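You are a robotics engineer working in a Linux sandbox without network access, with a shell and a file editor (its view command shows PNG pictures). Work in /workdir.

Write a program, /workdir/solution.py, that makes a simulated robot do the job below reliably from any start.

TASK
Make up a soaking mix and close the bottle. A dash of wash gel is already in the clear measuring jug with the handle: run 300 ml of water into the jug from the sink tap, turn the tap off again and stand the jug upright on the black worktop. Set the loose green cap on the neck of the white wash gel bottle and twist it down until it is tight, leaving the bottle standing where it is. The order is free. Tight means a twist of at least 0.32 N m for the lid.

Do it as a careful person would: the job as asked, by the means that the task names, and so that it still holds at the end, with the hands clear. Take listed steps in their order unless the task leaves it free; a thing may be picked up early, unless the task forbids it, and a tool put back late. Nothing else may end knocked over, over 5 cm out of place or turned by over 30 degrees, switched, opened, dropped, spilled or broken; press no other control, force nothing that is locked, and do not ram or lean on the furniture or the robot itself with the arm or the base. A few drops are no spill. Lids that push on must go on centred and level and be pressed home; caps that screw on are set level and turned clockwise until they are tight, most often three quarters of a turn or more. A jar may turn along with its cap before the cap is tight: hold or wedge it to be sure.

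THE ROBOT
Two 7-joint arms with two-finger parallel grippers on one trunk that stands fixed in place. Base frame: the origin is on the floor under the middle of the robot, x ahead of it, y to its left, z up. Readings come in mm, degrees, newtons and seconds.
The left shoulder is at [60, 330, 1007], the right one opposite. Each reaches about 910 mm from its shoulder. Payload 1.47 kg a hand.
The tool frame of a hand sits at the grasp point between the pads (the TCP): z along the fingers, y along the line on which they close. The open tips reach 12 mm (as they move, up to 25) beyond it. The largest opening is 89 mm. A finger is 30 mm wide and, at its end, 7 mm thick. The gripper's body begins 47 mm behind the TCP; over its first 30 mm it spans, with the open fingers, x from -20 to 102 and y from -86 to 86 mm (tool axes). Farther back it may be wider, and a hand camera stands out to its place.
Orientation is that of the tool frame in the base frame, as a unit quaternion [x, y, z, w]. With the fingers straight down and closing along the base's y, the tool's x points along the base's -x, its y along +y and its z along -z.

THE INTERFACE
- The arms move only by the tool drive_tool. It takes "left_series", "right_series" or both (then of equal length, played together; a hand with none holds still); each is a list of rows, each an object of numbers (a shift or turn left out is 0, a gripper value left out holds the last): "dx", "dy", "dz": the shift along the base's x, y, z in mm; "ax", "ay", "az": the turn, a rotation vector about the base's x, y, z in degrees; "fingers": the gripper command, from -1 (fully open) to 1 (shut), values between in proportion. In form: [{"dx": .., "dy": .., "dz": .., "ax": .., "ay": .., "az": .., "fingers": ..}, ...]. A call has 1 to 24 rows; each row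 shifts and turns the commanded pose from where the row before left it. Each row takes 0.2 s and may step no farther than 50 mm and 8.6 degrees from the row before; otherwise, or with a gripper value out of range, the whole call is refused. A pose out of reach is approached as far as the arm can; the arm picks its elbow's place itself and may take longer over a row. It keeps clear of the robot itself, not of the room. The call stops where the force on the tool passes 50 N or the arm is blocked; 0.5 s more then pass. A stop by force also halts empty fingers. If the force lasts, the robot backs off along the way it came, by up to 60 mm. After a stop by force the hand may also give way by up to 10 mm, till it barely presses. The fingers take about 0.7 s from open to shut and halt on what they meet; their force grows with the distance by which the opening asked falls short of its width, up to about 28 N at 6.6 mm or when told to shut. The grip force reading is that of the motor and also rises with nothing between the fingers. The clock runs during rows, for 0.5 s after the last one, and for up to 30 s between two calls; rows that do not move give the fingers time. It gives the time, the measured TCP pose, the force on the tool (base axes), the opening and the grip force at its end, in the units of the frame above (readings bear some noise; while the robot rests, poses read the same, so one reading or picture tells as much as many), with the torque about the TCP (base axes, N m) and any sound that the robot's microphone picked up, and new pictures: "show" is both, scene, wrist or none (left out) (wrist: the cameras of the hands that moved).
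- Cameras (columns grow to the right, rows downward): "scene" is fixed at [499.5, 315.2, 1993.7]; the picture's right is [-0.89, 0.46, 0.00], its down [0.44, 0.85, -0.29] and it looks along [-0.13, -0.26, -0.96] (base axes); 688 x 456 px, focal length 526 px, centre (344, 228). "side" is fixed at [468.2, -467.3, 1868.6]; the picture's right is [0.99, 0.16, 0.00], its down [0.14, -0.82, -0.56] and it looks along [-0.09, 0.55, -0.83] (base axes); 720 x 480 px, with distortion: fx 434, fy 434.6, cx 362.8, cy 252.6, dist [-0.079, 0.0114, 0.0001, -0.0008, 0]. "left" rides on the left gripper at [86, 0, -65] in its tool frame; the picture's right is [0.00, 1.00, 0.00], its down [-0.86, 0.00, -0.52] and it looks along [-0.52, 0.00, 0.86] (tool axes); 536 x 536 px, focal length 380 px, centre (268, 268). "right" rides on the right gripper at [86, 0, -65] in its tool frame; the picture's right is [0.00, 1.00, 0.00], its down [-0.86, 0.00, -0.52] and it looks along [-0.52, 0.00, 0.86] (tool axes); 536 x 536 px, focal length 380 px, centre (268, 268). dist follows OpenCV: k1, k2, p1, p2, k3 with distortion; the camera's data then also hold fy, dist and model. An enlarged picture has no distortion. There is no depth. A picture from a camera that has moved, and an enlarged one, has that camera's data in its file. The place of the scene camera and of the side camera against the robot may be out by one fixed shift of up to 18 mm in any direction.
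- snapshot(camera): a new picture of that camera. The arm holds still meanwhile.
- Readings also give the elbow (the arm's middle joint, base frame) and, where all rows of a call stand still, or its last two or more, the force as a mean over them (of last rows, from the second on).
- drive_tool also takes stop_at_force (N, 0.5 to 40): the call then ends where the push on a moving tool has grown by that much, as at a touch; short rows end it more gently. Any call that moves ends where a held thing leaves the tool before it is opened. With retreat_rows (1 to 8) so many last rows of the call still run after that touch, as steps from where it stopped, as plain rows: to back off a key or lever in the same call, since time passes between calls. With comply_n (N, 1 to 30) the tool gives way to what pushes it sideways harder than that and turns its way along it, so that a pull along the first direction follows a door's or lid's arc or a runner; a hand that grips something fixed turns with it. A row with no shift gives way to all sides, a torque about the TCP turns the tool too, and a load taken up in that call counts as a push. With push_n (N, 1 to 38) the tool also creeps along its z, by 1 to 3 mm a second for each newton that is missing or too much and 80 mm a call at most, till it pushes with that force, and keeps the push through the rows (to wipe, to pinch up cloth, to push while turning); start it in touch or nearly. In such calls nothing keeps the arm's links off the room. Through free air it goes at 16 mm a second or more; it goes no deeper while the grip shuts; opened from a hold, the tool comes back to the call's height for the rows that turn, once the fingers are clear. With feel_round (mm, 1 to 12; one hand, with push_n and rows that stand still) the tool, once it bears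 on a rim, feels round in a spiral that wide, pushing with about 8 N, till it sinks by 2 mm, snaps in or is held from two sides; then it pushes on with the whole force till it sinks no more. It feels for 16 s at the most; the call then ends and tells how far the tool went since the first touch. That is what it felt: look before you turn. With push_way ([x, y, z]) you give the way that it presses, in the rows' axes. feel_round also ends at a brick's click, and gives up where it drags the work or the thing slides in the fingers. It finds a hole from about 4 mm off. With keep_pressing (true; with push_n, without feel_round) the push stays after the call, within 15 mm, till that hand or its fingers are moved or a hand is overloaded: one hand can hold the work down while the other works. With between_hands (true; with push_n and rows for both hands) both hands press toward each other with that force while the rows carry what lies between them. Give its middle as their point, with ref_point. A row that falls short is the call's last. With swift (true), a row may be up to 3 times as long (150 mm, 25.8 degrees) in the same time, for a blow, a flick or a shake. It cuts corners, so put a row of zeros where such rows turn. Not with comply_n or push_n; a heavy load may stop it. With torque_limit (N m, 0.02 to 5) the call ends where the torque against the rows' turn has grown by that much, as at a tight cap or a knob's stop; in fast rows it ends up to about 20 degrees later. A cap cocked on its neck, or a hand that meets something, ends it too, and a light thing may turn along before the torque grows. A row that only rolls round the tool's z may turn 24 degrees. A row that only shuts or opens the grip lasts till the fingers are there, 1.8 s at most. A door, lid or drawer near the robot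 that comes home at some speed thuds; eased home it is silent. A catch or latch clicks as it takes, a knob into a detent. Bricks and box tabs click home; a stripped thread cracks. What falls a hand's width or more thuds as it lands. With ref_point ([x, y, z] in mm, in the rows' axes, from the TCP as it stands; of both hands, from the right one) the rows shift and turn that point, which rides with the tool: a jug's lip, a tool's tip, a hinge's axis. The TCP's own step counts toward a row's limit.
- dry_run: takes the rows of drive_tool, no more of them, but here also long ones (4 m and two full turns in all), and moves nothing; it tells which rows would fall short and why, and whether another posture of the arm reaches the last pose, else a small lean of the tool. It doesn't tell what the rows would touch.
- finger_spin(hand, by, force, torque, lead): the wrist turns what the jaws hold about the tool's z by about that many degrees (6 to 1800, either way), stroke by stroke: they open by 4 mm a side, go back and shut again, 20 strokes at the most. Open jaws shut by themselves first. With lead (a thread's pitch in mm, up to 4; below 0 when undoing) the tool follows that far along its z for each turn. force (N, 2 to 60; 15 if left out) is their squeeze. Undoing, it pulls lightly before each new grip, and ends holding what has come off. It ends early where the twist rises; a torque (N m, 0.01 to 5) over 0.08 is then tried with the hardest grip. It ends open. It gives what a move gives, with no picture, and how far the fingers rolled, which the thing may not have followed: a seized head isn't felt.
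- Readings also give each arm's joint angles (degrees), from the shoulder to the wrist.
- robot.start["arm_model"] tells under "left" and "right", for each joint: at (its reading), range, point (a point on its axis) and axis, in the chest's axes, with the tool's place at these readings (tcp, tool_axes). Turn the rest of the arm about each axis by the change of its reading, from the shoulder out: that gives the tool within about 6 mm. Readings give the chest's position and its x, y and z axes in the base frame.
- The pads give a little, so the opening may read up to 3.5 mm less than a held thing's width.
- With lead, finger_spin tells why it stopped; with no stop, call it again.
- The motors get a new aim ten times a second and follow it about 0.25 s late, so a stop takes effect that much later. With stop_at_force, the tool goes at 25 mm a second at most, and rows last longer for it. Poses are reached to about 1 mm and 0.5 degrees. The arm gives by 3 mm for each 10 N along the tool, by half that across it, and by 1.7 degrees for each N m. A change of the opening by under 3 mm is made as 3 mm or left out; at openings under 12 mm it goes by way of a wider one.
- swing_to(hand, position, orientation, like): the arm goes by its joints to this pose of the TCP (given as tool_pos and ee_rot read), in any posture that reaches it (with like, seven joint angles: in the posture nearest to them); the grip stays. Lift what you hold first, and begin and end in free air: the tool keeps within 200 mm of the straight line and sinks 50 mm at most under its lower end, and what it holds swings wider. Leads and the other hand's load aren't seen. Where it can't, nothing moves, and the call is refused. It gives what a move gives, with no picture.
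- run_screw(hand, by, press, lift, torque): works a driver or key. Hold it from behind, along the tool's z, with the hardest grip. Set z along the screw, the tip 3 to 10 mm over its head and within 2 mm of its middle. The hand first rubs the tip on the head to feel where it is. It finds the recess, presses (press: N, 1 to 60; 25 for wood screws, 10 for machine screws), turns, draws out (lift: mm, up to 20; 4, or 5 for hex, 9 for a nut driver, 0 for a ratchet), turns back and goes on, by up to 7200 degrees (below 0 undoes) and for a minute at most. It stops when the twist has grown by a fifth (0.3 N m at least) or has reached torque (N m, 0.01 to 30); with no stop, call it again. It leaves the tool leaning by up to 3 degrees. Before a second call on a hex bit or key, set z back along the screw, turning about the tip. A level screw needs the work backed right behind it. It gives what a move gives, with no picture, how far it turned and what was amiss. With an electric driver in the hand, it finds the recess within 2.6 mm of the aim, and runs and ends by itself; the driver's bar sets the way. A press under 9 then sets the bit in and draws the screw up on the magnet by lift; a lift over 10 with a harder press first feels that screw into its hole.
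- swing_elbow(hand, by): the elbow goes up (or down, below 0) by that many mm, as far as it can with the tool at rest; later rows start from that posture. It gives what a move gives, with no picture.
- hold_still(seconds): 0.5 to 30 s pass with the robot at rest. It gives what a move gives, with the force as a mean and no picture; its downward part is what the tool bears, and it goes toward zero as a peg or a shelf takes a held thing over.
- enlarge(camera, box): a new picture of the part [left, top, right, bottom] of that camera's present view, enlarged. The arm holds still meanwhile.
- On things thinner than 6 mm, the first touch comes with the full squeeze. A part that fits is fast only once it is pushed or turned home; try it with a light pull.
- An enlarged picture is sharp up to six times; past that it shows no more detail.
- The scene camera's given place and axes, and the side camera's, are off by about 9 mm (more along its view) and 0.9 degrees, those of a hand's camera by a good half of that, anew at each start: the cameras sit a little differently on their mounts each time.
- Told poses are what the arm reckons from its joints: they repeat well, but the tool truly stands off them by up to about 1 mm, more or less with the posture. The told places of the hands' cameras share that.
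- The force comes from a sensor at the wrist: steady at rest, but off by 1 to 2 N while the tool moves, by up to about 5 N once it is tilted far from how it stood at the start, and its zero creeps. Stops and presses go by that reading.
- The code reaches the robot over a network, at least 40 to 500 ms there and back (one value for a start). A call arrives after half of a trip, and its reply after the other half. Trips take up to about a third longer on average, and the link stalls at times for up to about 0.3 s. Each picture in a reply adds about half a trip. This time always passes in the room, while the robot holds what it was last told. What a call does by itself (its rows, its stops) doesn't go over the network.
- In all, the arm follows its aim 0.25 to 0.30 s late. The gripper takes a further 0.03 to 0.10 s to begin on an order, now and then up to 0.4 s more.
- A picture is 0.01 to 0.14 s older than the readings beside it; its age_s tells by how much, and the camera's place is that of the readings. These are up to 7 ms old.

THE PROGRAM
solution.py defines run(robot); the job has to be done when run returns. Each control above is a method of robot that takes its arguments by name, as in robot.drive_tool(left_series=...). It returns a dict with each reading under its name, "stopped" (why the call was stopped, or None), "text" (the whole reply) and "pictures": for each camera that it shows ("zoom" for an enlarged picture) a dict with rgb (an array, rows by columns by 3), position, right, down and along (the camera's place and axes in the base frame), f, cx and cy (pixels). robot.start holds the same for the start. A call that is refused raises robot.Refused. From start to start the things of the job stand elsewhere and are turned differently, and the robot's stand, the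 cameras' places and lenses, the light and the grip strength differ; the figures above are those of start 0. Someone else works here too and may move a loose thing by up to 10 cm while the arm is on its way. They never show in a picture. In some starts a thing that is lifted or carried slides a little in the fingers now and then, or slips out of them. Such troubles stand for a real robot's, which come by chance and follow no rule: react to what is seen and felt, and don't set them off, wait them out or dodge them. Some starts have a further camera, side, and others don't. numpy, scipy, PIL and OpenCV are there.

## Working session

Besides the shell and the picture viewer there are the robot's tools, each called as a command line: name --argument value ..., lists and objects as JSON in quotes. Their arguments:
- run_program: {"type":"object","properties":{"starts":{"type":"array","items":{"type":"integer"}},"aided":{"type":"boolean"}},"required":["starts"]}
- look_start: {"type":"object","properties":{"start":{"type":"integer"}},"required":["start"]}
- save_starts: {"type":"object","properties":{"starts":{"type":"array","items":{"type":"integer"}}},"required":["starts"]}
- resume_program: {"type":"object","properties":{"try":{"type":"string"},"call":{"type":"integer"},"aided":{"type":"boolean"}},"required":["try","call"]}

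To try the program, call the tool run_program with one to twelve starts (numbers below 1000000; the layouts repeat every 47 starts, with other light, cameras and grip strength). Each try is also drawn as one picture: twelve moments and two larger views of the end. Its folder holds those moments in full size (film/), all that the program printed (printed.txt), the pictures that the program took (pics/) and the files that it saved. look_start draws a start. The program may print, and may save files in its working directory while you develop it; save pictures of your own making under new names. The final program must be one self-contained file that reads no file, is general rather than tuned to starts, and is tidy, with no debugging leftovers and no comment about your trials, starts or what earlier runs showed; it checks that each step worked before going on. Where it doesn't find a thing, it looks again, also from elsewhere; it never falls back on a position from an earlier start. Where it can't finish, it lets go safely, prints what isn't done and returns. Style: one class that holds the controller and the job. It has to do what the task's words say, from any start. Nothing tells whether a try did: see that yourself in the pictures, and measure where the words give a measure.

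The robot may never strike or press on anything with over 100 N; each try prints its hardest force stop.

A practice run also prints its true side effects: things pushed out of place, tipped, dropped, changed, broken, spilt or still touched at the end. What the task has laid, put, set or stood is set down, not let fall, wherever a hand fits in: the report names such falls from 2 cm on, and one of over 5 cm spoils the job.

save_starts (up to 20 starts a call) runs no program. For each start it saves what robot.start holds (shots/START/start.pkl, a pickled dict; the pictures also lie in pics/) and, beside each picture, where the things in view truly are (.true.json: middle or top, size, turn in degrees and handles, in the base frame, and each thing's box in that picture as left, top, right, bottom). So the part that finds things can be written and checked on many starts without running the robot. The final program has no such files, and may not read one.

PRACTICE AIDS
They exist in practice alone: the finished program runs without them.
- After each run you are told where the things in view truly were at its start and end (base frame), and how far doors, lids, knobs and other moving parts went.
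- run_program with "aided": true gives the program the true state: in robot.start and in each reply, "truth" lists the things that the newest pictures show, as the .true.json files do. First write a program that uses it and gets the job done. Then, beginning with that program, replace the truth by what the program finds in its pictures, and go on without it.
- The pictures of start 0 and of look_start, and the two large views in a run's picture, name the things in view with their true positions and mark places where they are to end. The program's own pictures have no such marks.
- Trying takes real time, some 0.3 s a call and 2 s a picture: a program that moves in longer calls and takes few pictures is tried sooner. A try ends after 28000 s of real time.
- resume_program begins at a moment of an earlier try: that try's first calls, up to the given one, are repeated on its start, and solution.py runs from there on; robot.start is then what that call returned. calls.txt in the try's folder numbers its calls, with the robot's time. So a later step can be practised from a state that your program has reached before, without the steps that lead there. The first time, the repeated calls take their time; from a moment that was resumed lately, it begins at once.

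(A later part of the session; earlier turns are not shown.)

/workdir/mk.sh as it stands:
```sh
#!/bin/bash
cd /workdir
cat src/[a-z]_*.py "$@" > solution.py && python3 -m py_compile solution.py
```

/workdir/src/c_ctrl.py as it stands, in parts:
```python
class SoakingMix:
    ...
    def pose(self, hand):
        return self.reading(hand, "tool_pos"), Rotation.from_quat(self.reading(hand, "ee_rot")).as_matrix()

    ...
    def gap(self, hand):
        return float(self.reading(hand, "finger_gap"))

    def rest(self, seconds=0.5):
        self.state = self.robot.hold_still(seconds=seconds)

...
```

```bash
cd /workdir && cat src/e_jug.py src/f_cap.py src/z_run.py
```

```text
    # ---- The water

    def at_sink(self, point):
        return placed(point, self.places[TAP])

    def rim_grip(self, side, facing, tilt):
        """The pose that pinches the jug's rim at the azimuth `side`, square to its sloping wall."""
        rim = placed((0, 0, JUG_TOP - 10), self.places[JUG]) + heading(side) * (JUG_RADIUS - 3)
        return rim - heading(facing) * 2, turn(heading(side + 90) * JUG_TAPER) @ leaning(facing, tilt)

    def under_spout(self, place, grip, side, facing, twist):
        """The poses that hold the jug, turned by `twist`, in front of the spout and under it."""
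        goal = np.r_[self.at_sink(SPOUT)[:2], 25] - 14 * heading(facing + twist) + 5 * heading(side + twist)
        under = self.carried(place, grip, goal, twist)
        return shifted(under, -110 * heading(facing + twist)), under

    def plan_jug(self):
        """Side, facing and tilt of a grip on the jug, and the turn with which it can be held under the spout."""
        place, fingers, grips = self.places[JUG], hand_balls(33), []
        to_spout = azimuth(self.at_sink(SPOUT) - self.shoulder(LEFT))
        for facing, way, tilt in itertools.product(to_spout + np.arange(-180, 180, 12), (-90, 90), (40, 50)):
            room = self.clearance(LEFT, self.body(LEFT, self.rim_grip(facing + way, facing, tilt), None, fingers), [JUG])
            if room > 10:
                cost = abs(facing - to_spout) / 10 + (way > 0) * 8 + (tilt - 40) / 2 - min(room, 30)
                grips.append((cost, facing + way, facing, tilt))
        for _, side, facing, tilt in sorted(grips):
            grip = self.rim_grip(side, facing, tilt)
            _, above = self.route(LEFT, self.posture(LEFT), shifted(grip, 65 * UP), fingers)
            lifted = self.straight(LEFT, self.straight(LEFT, above, grip, fingers, [JUG]),
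                                   shifted(grip, 25 * UP), fingers, [JUG])
            loaded = np.r_[hand_balls(9), jug_balls(place, grip)]
            for twist in to_spout - facing + np.array([0, -15, 15, -30]):
                before, under = self.under_spout(place, grip, side, facing, twist)
                del self.places[JUG]
                there = self.straight(LEFT, self.route(LEFT, lifted, before, loaded)[1], under, loaded)
                self.places[JUG] = place
                if there:
                    return side, facing, tilt, twist
        raise RuntimeError("no grip on the jug takes it to the spout")

    def lever_grip(self):
        """The pose of the right hand with one finger above the shut lever and one below it."""
        return self.at_sink(LEVER_GRIP), turn(UP * self.places[TAP][2]) @ LEVER_GRIP_AXES

    def lift_lever(self, angle):
        return self.swivel(RIGHT, self.at_sink(LEVER_PIVOT), heading(self.places[TAP][2] + 90) * angle, 5.0)

    def weigh(self, empty, seconds=0.5):
        """Takes the amount of water from the weight that the left hand bears."""
        force = self.force(LEFT, seconds)
        if self.gap(LEFT) < 2:
            raise RuntimeError("the jug has slipped from the fingers")
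        self.water = (empty - force) / WATER_WEIGHT
        return self.state["time"], self.water

    def pour(self, empty):
        """Opens the tap to a gentle flow while water is missing, and shuts it just in time."""
        wanted, lift, flow, weighed = np.clip((WATER - self.water) / 6, 2, 12), 0.0, 0.0, []
        try:
            while lift or self.water < WATER - WATER_TOLERANCE:
                if not lift or len(weighed) > 2 and flow < 0.6 * wanted and WATER - self.water > 4 * wanted:
                    change = (wanted - max(flow, 0)) / 2.5 + (0 if lift else 3.5)
                    lift, weighed = lift + change, []
                    if self.lift_lever(change) or lift > 22:
                        raise RuntimeError("no water gets into the jug")
                weighed.append(self.weigh(empty))
                if len(weighed) > 1:
                    flow = np.polyfit(*np.transpose(weighed[-8:]), 1)[0]
                    cycle = weighed[-1][0] - weighed[-2][0]
                    left = (WATER - self.water) / max(flow, 0.3) - cycle - 0.4
                    if left < cycle + 0.3 or len(weighed) > 100:
                        time.sleep(np.clip(left, 0, 3))
                        return
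        finally:
            self.lift_lever(-lift - 4)

    def run_water(self):
        """Works the tap till the jug in the left hand has gained the water's weight and gains no more."""
        empty = self.force(LEFT, 2.0) + self.water * WATER_WEIGHT
        for _ in range(4):
            self.grasp(RIGHT, "lever", 24, 46)
            self.pour(empty)
            self.withdraw(RIGHT)
            (_, earlier), (_, later) = self.weigh(empty, 1.5), self.weigh(empty, 2.0)
            self.tap_is_shut = later - earlier < 4
            if self.tap_is_shut and self.water > WATER - WATER_TOLERANCE:
                return
            self.reach_for(RIGHT, self.lever_grip(), "lever")
        raise RuntimeError("the tap does not give the amount")

    def fill_jug(self):
        """Holds the jug under the spout with the left hand while the right one works the tap, then stands it down."""
        if self.held:
            self.set_down()
        self.survey(JUG)
        if self.tap_is_shut and self.water > WATER - WATER_TOLERANCE:
            return
        self.set_fingers(RIGHT, 62)
        self.travel(RIGHT, backed(self.lever_grip(), 70))
        self.reach_for(RIGHT, self.lever_grip(), "lever")
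        side, facing, tilt, twist = self.plan_jug()
        self.set_fingers(LEFT, 33)
        self.travel(LEFT, shifted(self.rim_grip(side, facing, tilt), 65 * UP))
        self.confirm(JUG)
        self.take_up(JUG, self.rim_grip(side, facing, tilt), 3, 16)
        before, under = self.under_spout(*self.held[1:], side, facing, twist)
        self.move(LEFT, shifted(self.pose(LEFT), 25 * UP))
        self.check_jug_held()
        self.travel(LEFT, before)
        self.check_jug_held()
        try:
            self.move(LEFT, under)
            self.run_water()
        finally:
            self.withdraw(RIGHT)
            self.move(LEFT, before)
        self.set_down()
        self.confirm(JUG)

    def check_jug_held(self):
        if self.jug_slide() > 7:
            raise RuntimeError("the jug has moved in the fingers")

    # ---- The cap

    @staticmethod
    def cap_grip(foot, facing, tilt):
        """The pose that holds a cap whose underside is centred at `foot`, the fingers ending just short of that."""
        axes, inset = leaning(facing, tilt), min(tilt / 3, 8.0)
        rise = 2.5 + (16 - inset) * np.sin(np.radians(tilt))
        return foot + rise * UP - axes @ (-inset, 0, tip_depth(2 * CAP_RADIUS)), axes

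    def neck(self, depth=0.0):
        return placed((0, 0, NECK_TOP - depth), self.places[BOTTLE])

    def over_neck(self, facing, tilt):
        """The pose from which the left camera sees the bottle's neck past a held cap."""
        return self.cap_grip(self.neck() + 32 * UP - 50 * heading(facing), facing, tilt)

    def plan_strokes(self, posture, tilt):
        """The facing to start from, the tilt and the length of a turning stroke on the bottle's neck, or None."""
        outward, fingers = azimuth(self.neck() - self.shoulder(LEFT)), hand_balls(52)
        for stroke, aside in itertools.product((100, 70, 45), (0, 40, -40, 80, -80)):
            facing = outward + aside + stroke / 2
            first, last = (self.cap_grip(self.neck(CAP_OVERLAP), f, tilt) for f in (facing, facing - stroke))
            there = self.route(LEFT, posture, self.over_neck(facing, tilt), fingers)[1]
            for pose in (shifted(first, 40 * UP), first, last, shifted(last, 40 * UP)):
                there = self.straight(LEFT, there, pose, fingers, [BOTTLE])
            if there:
                return facing, tilt, stroke
        return None

    def plan_cap(self):
        """The facing and tilt of a grip on the loose cap that also serves on the neck."""
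        foot, fingers = placed((0, 0, WORKTOP), self.places[CAP]), hand_balls(58)
        outward = azimuth(foot - self.shoulder(LEFT))
        for least_room, tilt in itertools.product((20, 8), CAP_TILTS):
            if not self.plan_strokes(self.posture(LEFT), tilt):
                continue
            for facing in outward + np.array(sorted(range(-165, 181, 15), key=abs)):
                grip = self.cap_grip(foot, facing, tilt)
                if self.clearance(LEFT, self.body(LEFT, grip, None, fingers), [CAP, WORKTOP]) < least_room:
                    continue
                above = self.route(LEFT, self.posture(LEFT), backed(grip, 60), fingers)[1]
                if self.straight(LEFT, above, grip, fingers, [CAP, WORKTOP]) and self.plan_strokes(above, tilt):
                    return facing, tilt
        raise RuntimeError("no grip on the cap takes it to the bottle")

    def take_cap(self):
        facing, tilt = self.plan_cap()
        self.set_fingers(LEFT, 58)
        self.travel(LEFT, backed(self.cap_grip(placed((0, 0, WORKTOP), self.places[CAP]), facing, tilt), 60))
        self.confirm(CAP)
        self.take_up(CAP, self.cap_grip(placed((0, 0, WORKTOP), self.places[CAP]), facing, tilt), *CAP_WIDTHS)
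        self.move(LEFT, backed(self.pose(LEFT), 60))
        self.check_cap_held()

    def check_cap_held(self):
        if self.gap(LEFT) < 2:
            self.held = None
            raise RuntimeError("the cap has slipped from the fingers")

    def bottle_grip(self, facing, tilt, short):
        return self.neck(NECK_TOP - BOTTLE_SHOULDER + 18) - short * heading(facing), leaning(facing, tilt)

    def hold_bottle(self):
        """Takes the standing bottle by its body with the right hand. Returns False if it is out of reach."""
        outward, fingers, grips = azimuth(self.neck() - self.shoulder(RIGHT)), hand_balls(OPEN), []
        for aside, tilt, short in itertools.product(range(-90, 91, 6), (90, 84), (3, 11)):
            grip = self.bottle_grip(outward + aside, tilt, short)
            bodies = [self.body(RIGHT, backed(grip, back), None, fingers) for back in (0, 35, 70)]
            room = self.clearance(RIGHT, np.concatenate(bodies), [BOTTLE])
            if room > 12 and np.linalg.norm(grip[0] - self.shoulder(RIGHT)) < 910:
                grips.append((abs(aside) / 10 + (90 - tilt + short) / 2 - min(room, 30), outward + aside, tilt, short))
        for _, *choice in sorted(grips)[:40]:
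            grip = self.bottle_grip(*choice)
            there = self.route(RIGHT, self.posture(RIGHT), backed(grip, 70), fingers)[1]
            if self.straight(RIGHT, there, grip, fingers, [BOTTLE]):
                self.set_fingers(RIGHT, OPEN)
                self.travel(RIGHT, backed(grip, 70))
                self.confirm(BOTTLE)
                self.reach_for(RIGHT, self.bottle_grip(*choice), BOTTLE)
                self.set_fingers(RIGHT, 72)
                self.grasp(RIGHT, BOTTLE, 2 * BOTTLE_RADIUS - 6, 2 * BOTTLE_RADIUS + 6)
                return True
        return False

    def set_cap_on(self, facing, tilt):
        """Lowers the held cap over the neck; where it meets the rim instead, it is aimed anew and a little aside."""
        sag = 0.0
        for aside in CAP_AIMS:
            self.check_cap_held()
            foot, axes = self.cap_in_hand(self.confirm(BOTTLE), sag), leaning(facing, tilt)
            on_rim = self.neck() + np.r_[aside, 0] - axes @ foot, axes
            self.follow(LEFT, glide(self.pose(LEFT), shifted(on_rim, 20 * UP), step=15.0)
                        + [shifted(on_rim, height * UP) for height in (13, 8, 5, 4, 4)], stop_at_force=4.0)
            self.settle(LEFT, shifted(on_rim, 4 * UP), 0.5)
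            touched = self.move(LEFT, shifted(on_rim, -(CAP_OVERLAP + 4) * UP), 1.2, stop_at_force=2.5)
            sunk = on_rim[0][2] - self.pose(LEFT)[0][2]
            if touched and sunk > CAP_OVERLAP - 3:
                self.held, self.cap_is_on = None, True
                return
            sag -= sunk
            self.move(LEFT, shifted(on_rim, 22 * UP), 5.0)
            self.move(LEFT, self.over_neck(facing, tilt))
        self.set_down()
        raise RuntimeError("the cap does not go over the neck")

    def grip_cap(self, facing, tilt):
        """Takes the fingers round the cap on the neck to this facing, and grips it."""
        self.ways_out[LEFT] = 52, 45 * UP
        self.set_fingers(LEFT, 52)
        self.swivel(LEFT, self.neck(), UP * wrap(facing - azimuth(self.pose(LEFT)[1][:, 0])), 8.0)
        self.settle(LEFT, self.cap_grip(self.neck(CAP_OVERLAP + 1), facing, tilt), 1.0)
        self.grasp(LEFT, CAP, *CAP_WIDTHS)

    def wrench(self):
        """The force on the left tool, and the torque that resists its clockwise turn about the bottle's axis."""
        force = self.reading(LEFT, "wrist_force")
        lever = (self.pose(LEFT)[0] - self.neck()) / 1000
        return force, (self.reading(LEFT, "wrist_torque") + np.cross(lever, force))[2]

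    def twist(self):
        """The same torque at rest, rid of the noise that the force reading adds to it."""
        self.rest()
        force, torque = self.wrench()
        place, axes = self.pose(LEFT)
        lever = (place + axes @ SENSOR_PLACE - self.neck()) / 1000
        return torque + np.cross(lever, self.reading(LEFT, "mean force") - force)[2]

    def run_cap_down(self, facing, tilt, stroke, push, limit):
        """Turns the cap clockwise under a push, stroke by stroke, till the torque stops it twice in one place."""
        turned, left, was_stopped = 0.0, 0.0, False
        while turned < 540:
            if left < 15:
                self.grip_cap(facing, tilt)
                left = stroke
            start = azimuth(self.pose(LEFT)[1][:, 0])
            self.drive(LEFT, [self.row(-UP * push * GIVE / 2)] * 2)
            stopped = self.swivel(LEFT, self.neck(), -UP * left, 4.5, torque_limit=limit)
            step = wrap(start - azimuth(self.pose(LEFT)[1][:, 0]))
            if stopped and was_stopped and step < 14:
                return
            if not stopped:
                self.drive(LEFT, [self.row(UP * push * GIVE)])
            turned, left, was_stopped = turned + step, left - step, stopped
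        raise RuntimeError("the cap does not meet its seat")

    def tighten_gripped(self, facing, tilt):
        """Tightens the cap of the held bottle in small steps. Returns the twist that it took."""
        self.grip_cap(facing, tilt)
        slack = twist = self.twist()
        for _ in range(12):
            self.swivel(LEFT, self.neck(), -UP * 3.5, 4.0)
            twist = self.twist()
            if twist - slack > 1.4 * TIGHT:
                break
        self.set_fingers(LEFT, 52)
        return twist - self.twist()

    def palm_pose(self, facing, tilt):
        axes = leaning(facing, tilt)
        return self.neck(NECK_TOP - CAPPED_TOP) - axes @ PALM_EDGE, axes

    def plan_palm(self):
        """The facing and tilt from which the open hand can turn with its palm's edge across the cap."""
        outward, fingers = azimuth(self.neck() - self.shoulder(LEFT)), hand_balls(OPEN)
        for tilt, aside in itertools.product((12, 22, 32), (20, 50, -10, 80, -40)):
            first, last = (self.palm_pose(outward + aside - turned, tilt) for turned in (0, 48))
            there = self.route(LEFT, self.posture(LEFT), shifted(first, 80 * UP), fingers)[1]
            for pose in (first, last, shifted(last, 80 * UP)):
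                there = self.straight(LEFT, there, pose, fingers, [BOTTLE])
            if there:
                return outward + aside, tilt
        raise RuntimeError("the palm does not get onto the cap")

    def tighten_pressed(self):
        """Turns the cap with the palm, pressing straight down so that the worktop holds the bottle. Returns the twist."""
        self.withdraw(LEFT)
        self.set_fingers(LEFT, OPEN)
        facing, tilt = self.plan_palm()
        self.travel(LEFT, shifted(self.palm_pose(facing, tilt), 80 * UP))
        self.confirm(BOTTLE)
        self.reach_for(LEFT, shifted(self.palm_pose(facing, tilt), 5 * UP), BOTTLE)
        bias, slack = self.wrench()[0], self.twist()
        depth, turned, twist = 0.0, 0.0, 0.0
        for _ in range(25):
            force = self.wrench()[0] - bias
            missing = PALM_PUSH - force[2]
            shift = np.r_[force[:2] * 0.2, -min(missing * GIVE * 0.9, 10)]
            angle = 6.0 if missing < 2.5 and np.hypot(*force[:2]) < 3 else 0.0
            centre = (self.pose(LEFT)[1] @ PALM_EDGE).tolist()
            if self.drive(LEFT, [self.row(shift / 3, -UP * angle / 3)] * 3, ref_point=centre):
                return twist
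            depth, turned = depth - shift[2], turned + angle
            twist = max(twist, self.wrench()[1] - slack) if angle else twist
            if twist > 1.2 * TIGHT or turned >= 48:
                break
        self.drive(LEFT, [self.row(UP * depth / 4)] * 4)
        return twist

    def close_bottle(self):
        """Sets the cap on and screws it tight, with the bottle in the right hand where that reaches it."""
        self.survey(BOTTLE, CAP)
        if not self.cap_is_on and not self.held:
            self.take_cap()
        tilts = [np.degrees(np.arccos(-self.held[2][1][2, 2]))] if self.held else CAP_TILTS
        strokes = next(filter(None, (self.plan_strokes(self.posture(LEFT), tilt) for tilt in tilts)), None)
        if strokes is None:
            if self.held:
                self.set_down()
            raise RuntimeError("the left hand does not reach the bottle's neck")
        facing, tilt, stroke = strokes
        if self.cap_is_on:
            self.set_fingers(LEFT, 52)
        self.travel(LEFT, self.over_neck(facing, tilt))
        self.confirm(BOTTLE)
        bottle_is_held = self.hold_bottle()
        if self.cap_is_on:
            self.confirm(BOTTLE)
            grip = self.cap_grip(self.neck(CAP_OVERLAP + 1), facing, tilt)
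            self.move(LEFT, shifted(grip, 40 * UP))
            self.reach_for(LEFT, grip, CAP)
        else:
            self.set_cap_on(facing, tilt)
        if bottle_is_held:
            self.run_cap_down(facing, tilt, stroke, 4.0, 0.12)
            twist = self.tighten_gripped(facing, tilt)
        else:
            self.run_cap_down(facing, tilt, stroke, 15.0, 0.09)
            twist = self.tighten_pressed()
        self.withdraw(LEFT)
        self.withdraw(RIGHT)
        self.confirm(BOTTLE)
        if twist < TIGHT:
            raise RuntimeError(f"the cap took a twist of only {twist:.2f} N m")
        self.tightness = twist

    # ---- The job

    def attempt(self, step, attempts=ATTEMPTS):
        """Runs a step till it works, freeing the hands after each failure. Returns whether it worked."""
        for _ in range(attempts):
            try:
                step()
                return True
            except (RuntimeError, self.robot.Refused) as trouble:
                print(f"{step.__name__}: {trouble}")
                self.withdraw(RIGHT)
                self.withdraw(LEFT)
        return False

    def clear_hands(self):
        if self.held:
            self.set_down()
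        for hand in (RIGHT, LEFT):
            self.travel(hand, looking(*PARKING[hand]))

    def run(self):
        undone = ["the water", "the cap"]
        if self.attempt(self.find_sink):
            for part, step in zip(undone.copy(), (self.fill_jug, self.close_bottle)):
                if self.attempt(step):
                    undone.remove(part)
                self.attempt(self.clear_hands, 2)
        print(f"Water in the jug: {self.water:.0f} ml. Twist on the cap: {self.tightness:.2f} N m.")
        if not self.tap_is_shut:
            undone.append("shutting the tap")
        if undone:
            print("Not done:", ", ".join(undone))


def run(robot):
    SoakingMix(robot).run()
```

```bash
cd /workdir && cat dev/aid.py; cat dev/data.py dev/u.py; ls runs; ls dev; nproc; free -g
```

```text
import json,time
NAMES={'measuring jug':JUG,'wash gel bottle':BOTTLE,'lid':CAP,'sink tap':TAP}
class Logged(SoakingMix):
    def __init__(s,robot):
        super().__init__(robot);s.log=open('log.txt','w');s.true={};s.pics=[]
    def say(s,*a):
        print(*a,file=s.log,flush=True)
    def drive(s,hand,rows,**o):
        t0=time.process_time()
        r=super().drive(hand,rows,**o);st=s.state
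        for t in st.get('truth',[]): s.true[t['name']]=t
        s.say(f"{st['time']:6.1f} {hand[0]} n={len(rows)}",{k:v for k,v in o.items() if k not in('ref_point','push_way')} or '',rows[0] if 'fingers' in rows[0] else '',st[hand+'_tool_pos'],'F',st[hand+'_wrist_force'],'T',st[hand+'_wrist_torque'],'g',st[hand+'_finger_gap'],st[hand+'_grasp_force'],'q',np.round(st[hand+'_joint angles']).astype(int).tolist(),st.get('sound') or '',('STOP '+r) if r else '')
        return r
    def settle(s,hand,pose,w):
        super().settle(hand,pose,w);s.say('   settled',np.round(s.pose(hand)[0]-pose[0],2))
    def twist(s):
        r=super().twist();s.say('   twist %.3f'%r,s.state['left_wrist_torque'],s.state['left_wrist_force'],s.state['left_mean force']);return r
    def force(s,*a):
        r=super().force(*a);s.say('   force %.1f %.3f'%(s.state['time'],r),'water %.1f'%s.water);return r
    def tr(s,*names):
        s.say('    TRUE',[(t['name'],t['centre'],t.get('yaw',t.get('now')),t.get('tilt')) for t in s.state.get('truth',[]) if any(n in t['name'] for n in names)])
for _n in ('plan_jug','plan_cap','hold_bottle','run_water','stand_jug','set_cap_on','run_cap_down','tighten_gripped','tighten_pressed','straddle_lever','take_cap'):
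    def _w(f,n):
        def g(s,*a,**k):
            s.say('>>',n);t0=time.process_time();r=f(s,*a,**k);s.say('<<',n,r,'cpu %.1f'%(time.process_time()-t0),'water %.1f'%s.water);return r
        return g
    setattr(Logged,_n,_w(getattr(SoakingMix,_n),_n))
class Aided(Logged):
    def snap(s,hand,tag):
        r=s.robot.snapshot(camera=hand)
        s.pics.append(dict(tag=tag,hand=hand,pos=s.state[hand+'_tool_pos'],rot=s.state[hand+'_ee_rot'],gap=s.gap(hand),truth=r['truth']))
        json.dump(s.pics,open('log.json','w'))
        seen={};s.state['truth']=r['truth'];s.tr('lid','bottle','jug','tap')
        for t in r['truth']:
            n=CUP if 'cup' in t['name'] else NAMES.get(t['name'])
            if n==TAP: seen[n]=np.array([t['pivot'][0],t['pivot'][1]+43,0.])
            elif 'soap bar' in t['name']: seen[TAP]=np.array([t['centre'][0]-14,t['centre'][1]+159,0.])
            elif n==JUG: seen[n]=np.r_[(np.array(t['centre'])-22*heading(t['yaw']))[:2],t['yaw']]
            elif n==CAP and t['centre'][2]>940: s.captrue=np.array(t['centre'])
            elif n: seen[n]=np.r_[t['centre'][:2],0.]
        return seen
    def find_sink(s):
        for v in SINK_VIEWS[::-1]:
            s.travel(RIGHT,looking(*v));s.places.update(s.snap(RIGHT,'sink'))
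    def survey(s,*need):
        s.set_fingers(LEFT,OPEN)
        for v in WORKTOP_VIEWS:
            s.travel(LEFT,looking(*v));s.places.update(s.snap(LEFT,'survey'))
        s.say(s.places)
    def confirm(s,name):
        p=s.snap(LEFT,name)[name]
        if np.linalg.norm(p[:2]-s.places[name][:2])>12: s.say('MOVED',name,p,s.places[name]);raise RuntimeError('moved')
        s.places[name]=p
    def cap_in_hand(s,tilt):
        p,a=s.pose(LEFT);f=(s.captrue-8*UP-p)@a
        p0,a0=s.cap_grip(np.zeros(3),0,tilt);s.say('foot',f,-p0@a0)
        return f if np.linalg.norm(f+p0@a0)>1.3 else -p0@a0
def resumed(robot,cls=Aided):
    if 'arm_model' not in robot.start:
        robot.start['arm_model']=MODEL
        robot.start.setdefault('chest position',[0.1,0,1007.1]);robot.start.setdefault('chest axes',np.eye(3))
    return cls(robot)
MODEL={'left': {'at': [53.99, -22.5, -17.94, 89.23, -7.36, 112.14, -145.42], 'range': [[-175.0, 175.0], [-116.0, 118.0], [-175.0, 175.0], [-3.0, 181.0], [-175.0, 175.0], [-95.0, 178.0], [-175.0, 175.0]], 'point': [[60.0, 330.0, 0.0], [60.0, 330.0, 0.0], [-5.9, 420.7, 270.7], [34.3, 392.9, 289.8], [277.3, 237.3, 489.9], [277.3, 237.3, 489.9], [339.9, 194.3, 392.9]], 'axis': [[0.0, 0.0, -1.0], [0.8089, 0.588, 0.0], [0.225, -0.3095, -0.9239], [0.6023, 0.7896, -0.1178], [-0.7629, 0.5257, -0.3764], [0.5672, 0.8236, 0.0008], [0.0, -0.001, 1.0]], 'slides': [False, False, False, False, False, False, False], 'tcp': [339.9, 194.5, 243.1], 'tool_axes': [[-1.0, -0.0005, 0.0], [-0.0005, 1.0, 0.001], [0.0, 0.001, -1.0]]}, 'right': {'at': [44.77, -10.47, -8.5, 83.9, -1.58, 106.35, -143.97], 'range': [[-175.0, 175.0], [-116.0, 118.0], [-175.0, 175.0], [-3.0, 181.0], [-175.0, 175.0], [-95.0, 178.0], [-175.0, 175.0]], 'point': [[60.0, -330.0, 0.0], [60.0, -330.0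, 0.0], [22.2, -367.5, 288.1], [63.9, -337.1, 297.6], [313.3, -158.8, 468.9], [313.3, -158.8, 468.9], [374.9, -114.1, 372.0]], 'axis': [[0.0, 0.0, 1.0], [-0.7043, 0.7099, 0.0], [-0.129, -0.128, 0.9833], [-0.5934, 0.8045, 0.0269], [0.7763, 0.5631, 0.2833], [-0.5873, 0.8094, 0.0004], [0.0013, 0.0014, -1.0]], 'slides': [False, False, False, False, False, False, False], 'tcp': [375.1, -113.8, 222.2], 'tool_axes': [[-1.0, 0.0012, -0.0013], [0.0012, 1.0, 0.0014], [0.0013, 0.0014, -1.0]]}}
import sys;sys.path.insert(0,'/workdir/dev')
from u import *
from scipy.spatial.transform import Rotation as Rot
def load(run):
    L=json.load(open(f'/workdir/runs/{run}/log.json'))
    files=[f for f in sorted(glob.glob(f'/workdir/runs/{run}/pics/*.png')) if '/000_' not in f and 'zoom' not in f and 'scene' not in f]
    assert len(L)==len(files),(run,len(L),len(files))
    for l,f in zip(L,files):
        l['pic']=loadpic(f);l['file']=f;l['pose']=(np.array(l['pos']),Rot.from_quat(l['rot']).as_matrix())
        l['true']={t['name']:t for t in l.get('truth') or []}
    return L
RUNS=['013_start2','015_start0','015_start6']+[f'017_start{s}' for s in (18,6,3,1,12,11,8,14,7,16)]
import pickle,json,glob,numpy as np,cv2,sys,os
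def mont(ims,cols):
    h=max(i.shape[0] for i in ims);w=max(i.shape[1] for i in ims)
    rows=(len(ims)+cols-1)//cols
    M=np.zeros((rows*h,cols*w,3),np.uint8)
    for k,i in enumerate(ims): M[k//cols*h:k//cols*h+i.shape[0],k%cols*w:k%cols*w+i.shape[1]]=i
    return M
def loadpic(png):
    d=json.load(open(png[:-4]+'.json'))
    p={k:(np.array(v) if isinstance(v,list) else v) for k,v in d.items()}
    p['rgb']=cv2.imread(png)[:,:,::-1].copy()
    return p
if __name__=='__main__':
    out=sys.argv[1];cols=int(sys.argv[2]);ims=[]
    for f in sys.argv[3:]:
        im=cv2.imread(f); cv2.putText(im,os.path.basename(f)[:-4],(5,18),0,0.6,(0,255,255),1); ims.append(im)
    cv2.imwrite(out,mont(ims,cols))
002_start1
003_start1
004_start1
005_start1
006_start1
007_start1
008_start1
009_start1
010_start2
011_start0
011_start1
011_start11
011_start14
011_start17
011_start18
011_start3
011_start4
011_start6
011_start8
012_start2
013_start2
014_start2
015_start0
015_start11
015_start18
015_start6
016_start0
017_start1
017_start11
017_start12
017_start14
017_start16
017_start18
017_start3
017_start6
017_start7
017_start8
018_start1
019_start1
020_start18
021_start1
aid.py
data.py
ex.py
kin.py
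u.py
2
               total        used        free      shared  buff/cache   available
Mem:               3           0           3           0           0           3
Swap:              0           0           0
```

```bash
cd /workdir && cp dev/aid.py old/aid_v1.py && cat > dev/log.py <<'EOF'


import json
class Logged(SoakingMix):
    def __init__(s,robot):
        super().__init__(robot);s.log=open('log.txt','w');s.pics=[];s.truth=[]
    def say(s,*a):
        print(*a,file=s.log,flush=True)
    def drive(s,hand,rows,**o):
        r=super().drive(hand,rows,**o);st=s.state
        s.say(f"{st['time']:6.1f} {hand[0]} n={len(rows)}",{k:v for k,v in o.items() if k not in('ref_point','push_way')} or '',rows[0] if 'fingers' in rows[0] else '',st[hand+'_tool_pos'],'F',st[hand+'_wrist_force'],'T',st[hand+'_wrist_torque'],'g',st[hand+'_finger_gap'],st[hand+'_grasp_force'],'q',np.round(st[hand+'_joint angles']).astype(int).tolist(),st.get('sound') or '',('STOP '+r) if r else '')
        return r
    def settle(s,hand,pose,w):
        super().settle(hand,pose,w);s.say('   settled',np.round(s.pose(hand)[0]-pose[0],2))
    def twist(s):
        r=super().twist();s.say('   twist %.3f'%r,s.state['left_wrist_torque'],s.state['left_wrist_force'],s.state['left_mean force']);return r
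    def weigh(s,*a):
        r=super().weigh(*a);s.say('   weigh %.1f %.1f'%r,s.state.get('sound') or '');return r
    def picture(s,hand):
        s.rest();r=s.robot.snapshot(camera=hand);s.truth=r.get('truth') or []
        s.pics.append(dict(tag='',hand=hand,pos=s.state[hand+'_tool_pos'],rot=s.state[hand+'_ee_rot'],gap=s.gap(hand),truth=s.truth,time=s.state['time']))
        json.dump(s.pics,open('log.json','w'))
        s.say('   PIC',len(s.pics)-1,[(t['name'][:12],t['centre'],t.get('yaw',t.get('now')),t.get('tilt')) for t in s.truth if any(n in t['name'] for n in ('lid','bottle','jug','tap'))])
        return r['pictures'][hand],s.pose(hand)
_lg=[]
def _spy(f,n):
    def g(*a,**k):
        r=f(*a,**k)
        if n=='locate':
            if r[1]>0.35 or len(a)>2: _lg[0].say('     locate',a[1],np.round(r[0],1),'%.2f'%r[1])
        elif not _lg[1:]: _lg[0].say('     align',np.round(r[0][0]-a[2][0],1),'%.2f'%r[1])
        return r
    return g
_locate,_align=locate,align
def locate(*a):
    _lg.append(1)
    try: return _spy(_locate,'locate')(*a)
    finally: _lg.pop()
align=_spy(_align,'align')
for _n in 'find_sink survey plan_jug plan_cap plan_stand plan_palm hold_bottle run_water set_down set_cap_on run_cap_down tighten_gripped tighten_pressed take_cap jug_slide cap_in_hand fill_jug close_bottle clear_hands'.split():
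    def _w(f,n):
        def g(s,*a,**k):
            s.say('>>',n);t0=time.process_time()
            try: r=f(s,*a,**k)
            except Exception as e:
                s.say('!!',n,repr(e));raise
            s.say('<<',n,{k:np.round(v,1).tolist() for k,v in s.places.items()} if n in('survey','find_sink') else str(r).replace('\n','')[:90],'cpu %.1f'%(time.process_time()-t0),'water %.1f'%s.water);return r
        return g
    if hasattr(SoakingMix,_n): setattr(Logged,_n,_w(getattr(SoakingMix,_n),_n))
def run(robot):
    j=Logged(robot);_lg.append(j);j.run()
EOF
./mk.sh dev/log.py && echo ok; grep -c . runs/017_start1/log.txt; ls runs/017_start1; ls shots | tr '\n' ' '
```

```text
ok
124
calls.txt
film
film.png
log.json
log.txt
pics
printed.txt
solution.py
0 1 10 11 12 13 14 15 16 17 18 19 2 3 4 5 6 7 8 9 
```

run_program --starts '[0,1,2,3,6,18]' --aided true

```text
start 0: the program ran to its end; ended at 276 s after 185 calls; force stops 0; side effects: none; picture: runs/022_start0/film.png
truly, at the start (base frame, mm): measuring jug middle [523.0, 69.0, 985.0], turned 83.0 degrees; black worktop top [580.0, 650.0, 920.0], turned -90.0 degrees; wash gel bottle middle [402.0, 340.0, 1019.0], turned 64.0 degrees
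truly, at the end (base frame, mm): measuring jug middle [717.0, 150.0, 985.0], turned 119.0 degrees; black worktop top [580.0, 650.0, 920.0], turned -90.0 degrees; wash gel bottle middle [402.0, 340.0, 1019.0], turned 64.0 degrees; lid middle [402.0, 340.0, 1114.0], turned 58.0 degrees; sink tap middle [724.0, -283.0, 997.0], turned to -0.0 degrees (shut 0.0, open 50.0); laundry soap bar middle [755.0, -385.0, 969.0], turned -95.0 degrees; soap dish middle [755.0, -375.0, 935.0], turned -98.0 degrees; dosing cup middle [563.0, 200.0, 955.0], turned -90.0 degrees
truly, parts that move: sink tap turns from 0 (shut) to 50 (open) degrees: -0 at the start, -0 to 7.3 on the way, -0 at the end
Water in the jug: 305 ml. Twist on the cap: 0.48 N m.

start 1: the program ran to its end; ended at 247 s after 165 calls; force stops 0; side effects: none; picture: runs/022_start1/film.png
truly, at the start (base frame, mm): measuring jug middle [577.0, 69.0, 985.0], turned -10.0 degrees; black worktop top [630.0, 650.0, 920.0], turned -90.0 degrees; wash gel bottle middle [588.0, 476.0, 1019.0], turned 172.0 degrees
truly, at the end (base frame, mm): measuring jug middle [594.0, 143.0, 985.0], turned 19.0 degrees; black worktop top [630.0, 650.0, 920.0], turned -90.0 degrees; wash gel bottle middle [585.0, 482.0, 1019.0], turned 67.0 degrees; lid middle [585.0, 482.0, 1114.0], turned -43.0 degrees; sink tap middle [774.0, -283.0, 997.0], turned to 0.0 degrees (shut 0.0, open 50.0); laundry soap bar middle [805.0, -385.0, 969.0], turned -95.0 degrees
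truly, parts that move: sink tap turns from 0 (shut) to 50 (open) degrees: -0 at the start, -0 to 8.4 on the way, 0 at the end; tumble dryer power key slides from 0 (shut) to 3 (open) mm: -0 at the start, -0 to -0 on the way, -0 at the end
Water in the jug: 303 ml. Twist on the cap: 0.39 N m.

start 2: the program ran to its end; ended at 310 s after 170 calls; force stops 0; side effects: none; picture: runs/022_start2/film.png
truly, at the start (base frame, mm): measuring jug middle [519.0, 112.0, 985.0], turned -168.0 degrees; black worktop top [630.0, 650.0, 920.0], turned -90.0 degrees; wash gel bottle middle [578.0, 263.0, 1019.0], turned 19.0 degrees; lid middle [570.0, 350.0, 928.0], turned -90.0 degrees
truly, at the end (base frame, mm): measuring jug middle [641.0, 139.0, 985.0], turned 164.0 degrees; black worktop top [630.0, 650.0, 920.0], turned -90.0 degrees; wash gel bottle middle [579.0, 261.0, 1019.0], turned -39.0 degrees; lid middle [579.0, 261.0, 1114.0], turned 40.0 degrees; sink tap middle [774.0, -283.0, 997.0], turned to 0.0 degrees (shut 0.0, open 50.0); laundry soap bar middle [805.0, -385.0, 969.0], turned -95.0 degrees
truly, parts that move: sink tap turns from 0 (shut) to 50 (open) degrees: -0 at the start, -0 to 8.8 on the way, 0 at the end
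Water in the jug: 298 ml. Twist on the cap: 0.43 N m.

start 3: the program ran to its end; ended at 665 s after 356 calls; force stops 0; side effects: none; picture: runs/022_start3/film.png
truly, at the start (base frame, mm): measuring jug middle [508.0, 117.0, 985.0], turned 59.0 degrees; black worktop top [580.0, 700.0, 920.0], turned -90.0 degrees; wash gel bottle middle [625.0, 461.0, 1019.0], turned 72.0 degrees; lid middle [520.0, 400.0, 928.0], turned -90.0 degrees
truly, at the end (base frame, mm): measuring jug middle [649.0, 202.0, 985.0], turned 90.0 degrees; black worktop top [580.0, 700.0, 920.0], turned -90.0 degrees; wash gel bottle middle [630.0, 461.0, 1019.0], turned -33.0 degrees; lid middle [630.0, 461.0, 1114.0], turned -19.0 degrees; sink tap middle [724.0, -233.0, 997.0], turned to -0.0 degrees (shut 0.0, open 50.0); laundry soap bar middle [755.0, -335.0, 969.0], turned -95.0 degrees; soap dish middle [755.0, -325.0, 935.0], turned -98.0 degrees; navy iron plug middle [700.0, 260.0, 1606.0], turned -20.0 degrees
truly, parts that move: sink tap turns from 0 (shut) to 50 (open) degrees: -0 at the start, -0 to 7.4 on the way, -0 at the end; tumble dryer power key slides from 0 (shut) to 3 (open) mm: -0 at the start, -0 to -0 on the way, -0 at the end; tumble dryer start key slides from 0 (shut) to 3 (open) mm: -0 at the start, -0 to -0 on the way, -0 at the end; tumble dryer buzzer key slides from 0 (shut) to 3 (open) mm: -0 at the start, -0 to -0 on the way, -0 at the end
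g: the cap does not go over the neck
g: the cap took a twist of only 0.31 N m
g: the cap took a twist of only 0.00 N m
Water in the jug: 299 ml. Twist on the cap: 0.42 N m.

start 6: the program ran to its end; ended at 581 s after 404 calls; force stops 0; side effects: none; picture: runs/022_start6/film.png
truly, at the start (base frame, mm): measuring jug middle [610.0, 103.0, 985.0], turned -96.0 degrees; black worktop top [630.0, 700.0, 920.0], turned -90.0 degrees; wash gel bottle middle [699.0, 413.0, 1019.0], turned 37.0 degrees; lid middle [570.0, 400.0, 928.0], turned -90.0 degrees
truly, at the end (base frame, mm): measuring jug middle [484.0, 559.0, 985.0], turned 24.0 degrees; black worktop top [630.0, 700.0, 920.0], turned -90.0 degrees; wash gel bottle middle [701.0, 417.0, 1019.0], turned -88.0 degrees; lid middle [701.0, 417.0, 1114.0], turned -117.0 degrees; sink tap middle [774.0, -233.0, 997.0], turned to -0.0 degrees (shut 0.0, open 50.0); laundry soap bar middle [805.0, -335.0, 969.0], turned -95.0 degrees
truly, parts that move: sink tap turns from 0 (shut) to 50 (open) degrees: -0 at the start, -0 to 8.5 on the way, -0 at the end
g: the jug is no longer where it was seen
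g: the cap has moved in the fingers
g: the cap took a twist of only 0.00 N m
g: the cap took a twist of only 0.00 N m
g: the cap took a twist of only 0.00 N m
g: the cap took a twist of only 0.00 N m
Water in the jug: 310 ml. Twist on the cap: 0.00 N m.
Not done: the cap

start 18: the program ran to its end; ended at 599 s after 379 calls; force stops 0; side effects: none; picture: runs/022_start18/film.png
truly, at the start (base frame, mm): measuring jug middle [723.0, 50.0, 985.0], turned 37.0 degrees; wash gel bottle middle [717.0, 407.0, 1019.0], turned 159.0 degrees; lid middle [570.0, 350.0, 928.0], turned -90.0 degrees; tumble dryer power key middle [354.0, 173.0, 808.0], slid to -0.0 (shut 0.0, open 3.0)
truly, at the end (base frame, mm): measuring jug middle [706.0, 153.0, 985.0], turned 69.0 degrees; wash gel bottle middle [725.0, 408.0, 1019.0], turned -126.0 degrees; lid middle [725.0, 408.0, 1114.0], turned 148.0 degrees; sink tap middle [774.0, -283.0, 997.0], turned to 0.0 degrees (shut 0.0, open 50.0); laundry soap bar middle [805.0, -385.0, 969.0], turned -95.0 degrees
truly, parts that move: tumble dryer power key slides from 0 (shut) to 3 (open) mm: -0 at the start, -0 to -0 on the way, -0 at the end; sink tap turns from 0 (shut) to 50 (open) degrees: -0 at the start, -0 to 8 on the way, 0 at the end
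g: the cap took a twist of only 0.00 N m
g: the cap took a twist of only 0.00 N m
g: the cap took a twist of only 0.00 N m
g: the cap took a twist of only 0.00 N m
g: the cap took a twist of only 0.00 N m
Water in the jug: 310 ml. Twist on the cap: 0.00 N m.
Not done: the cap
```

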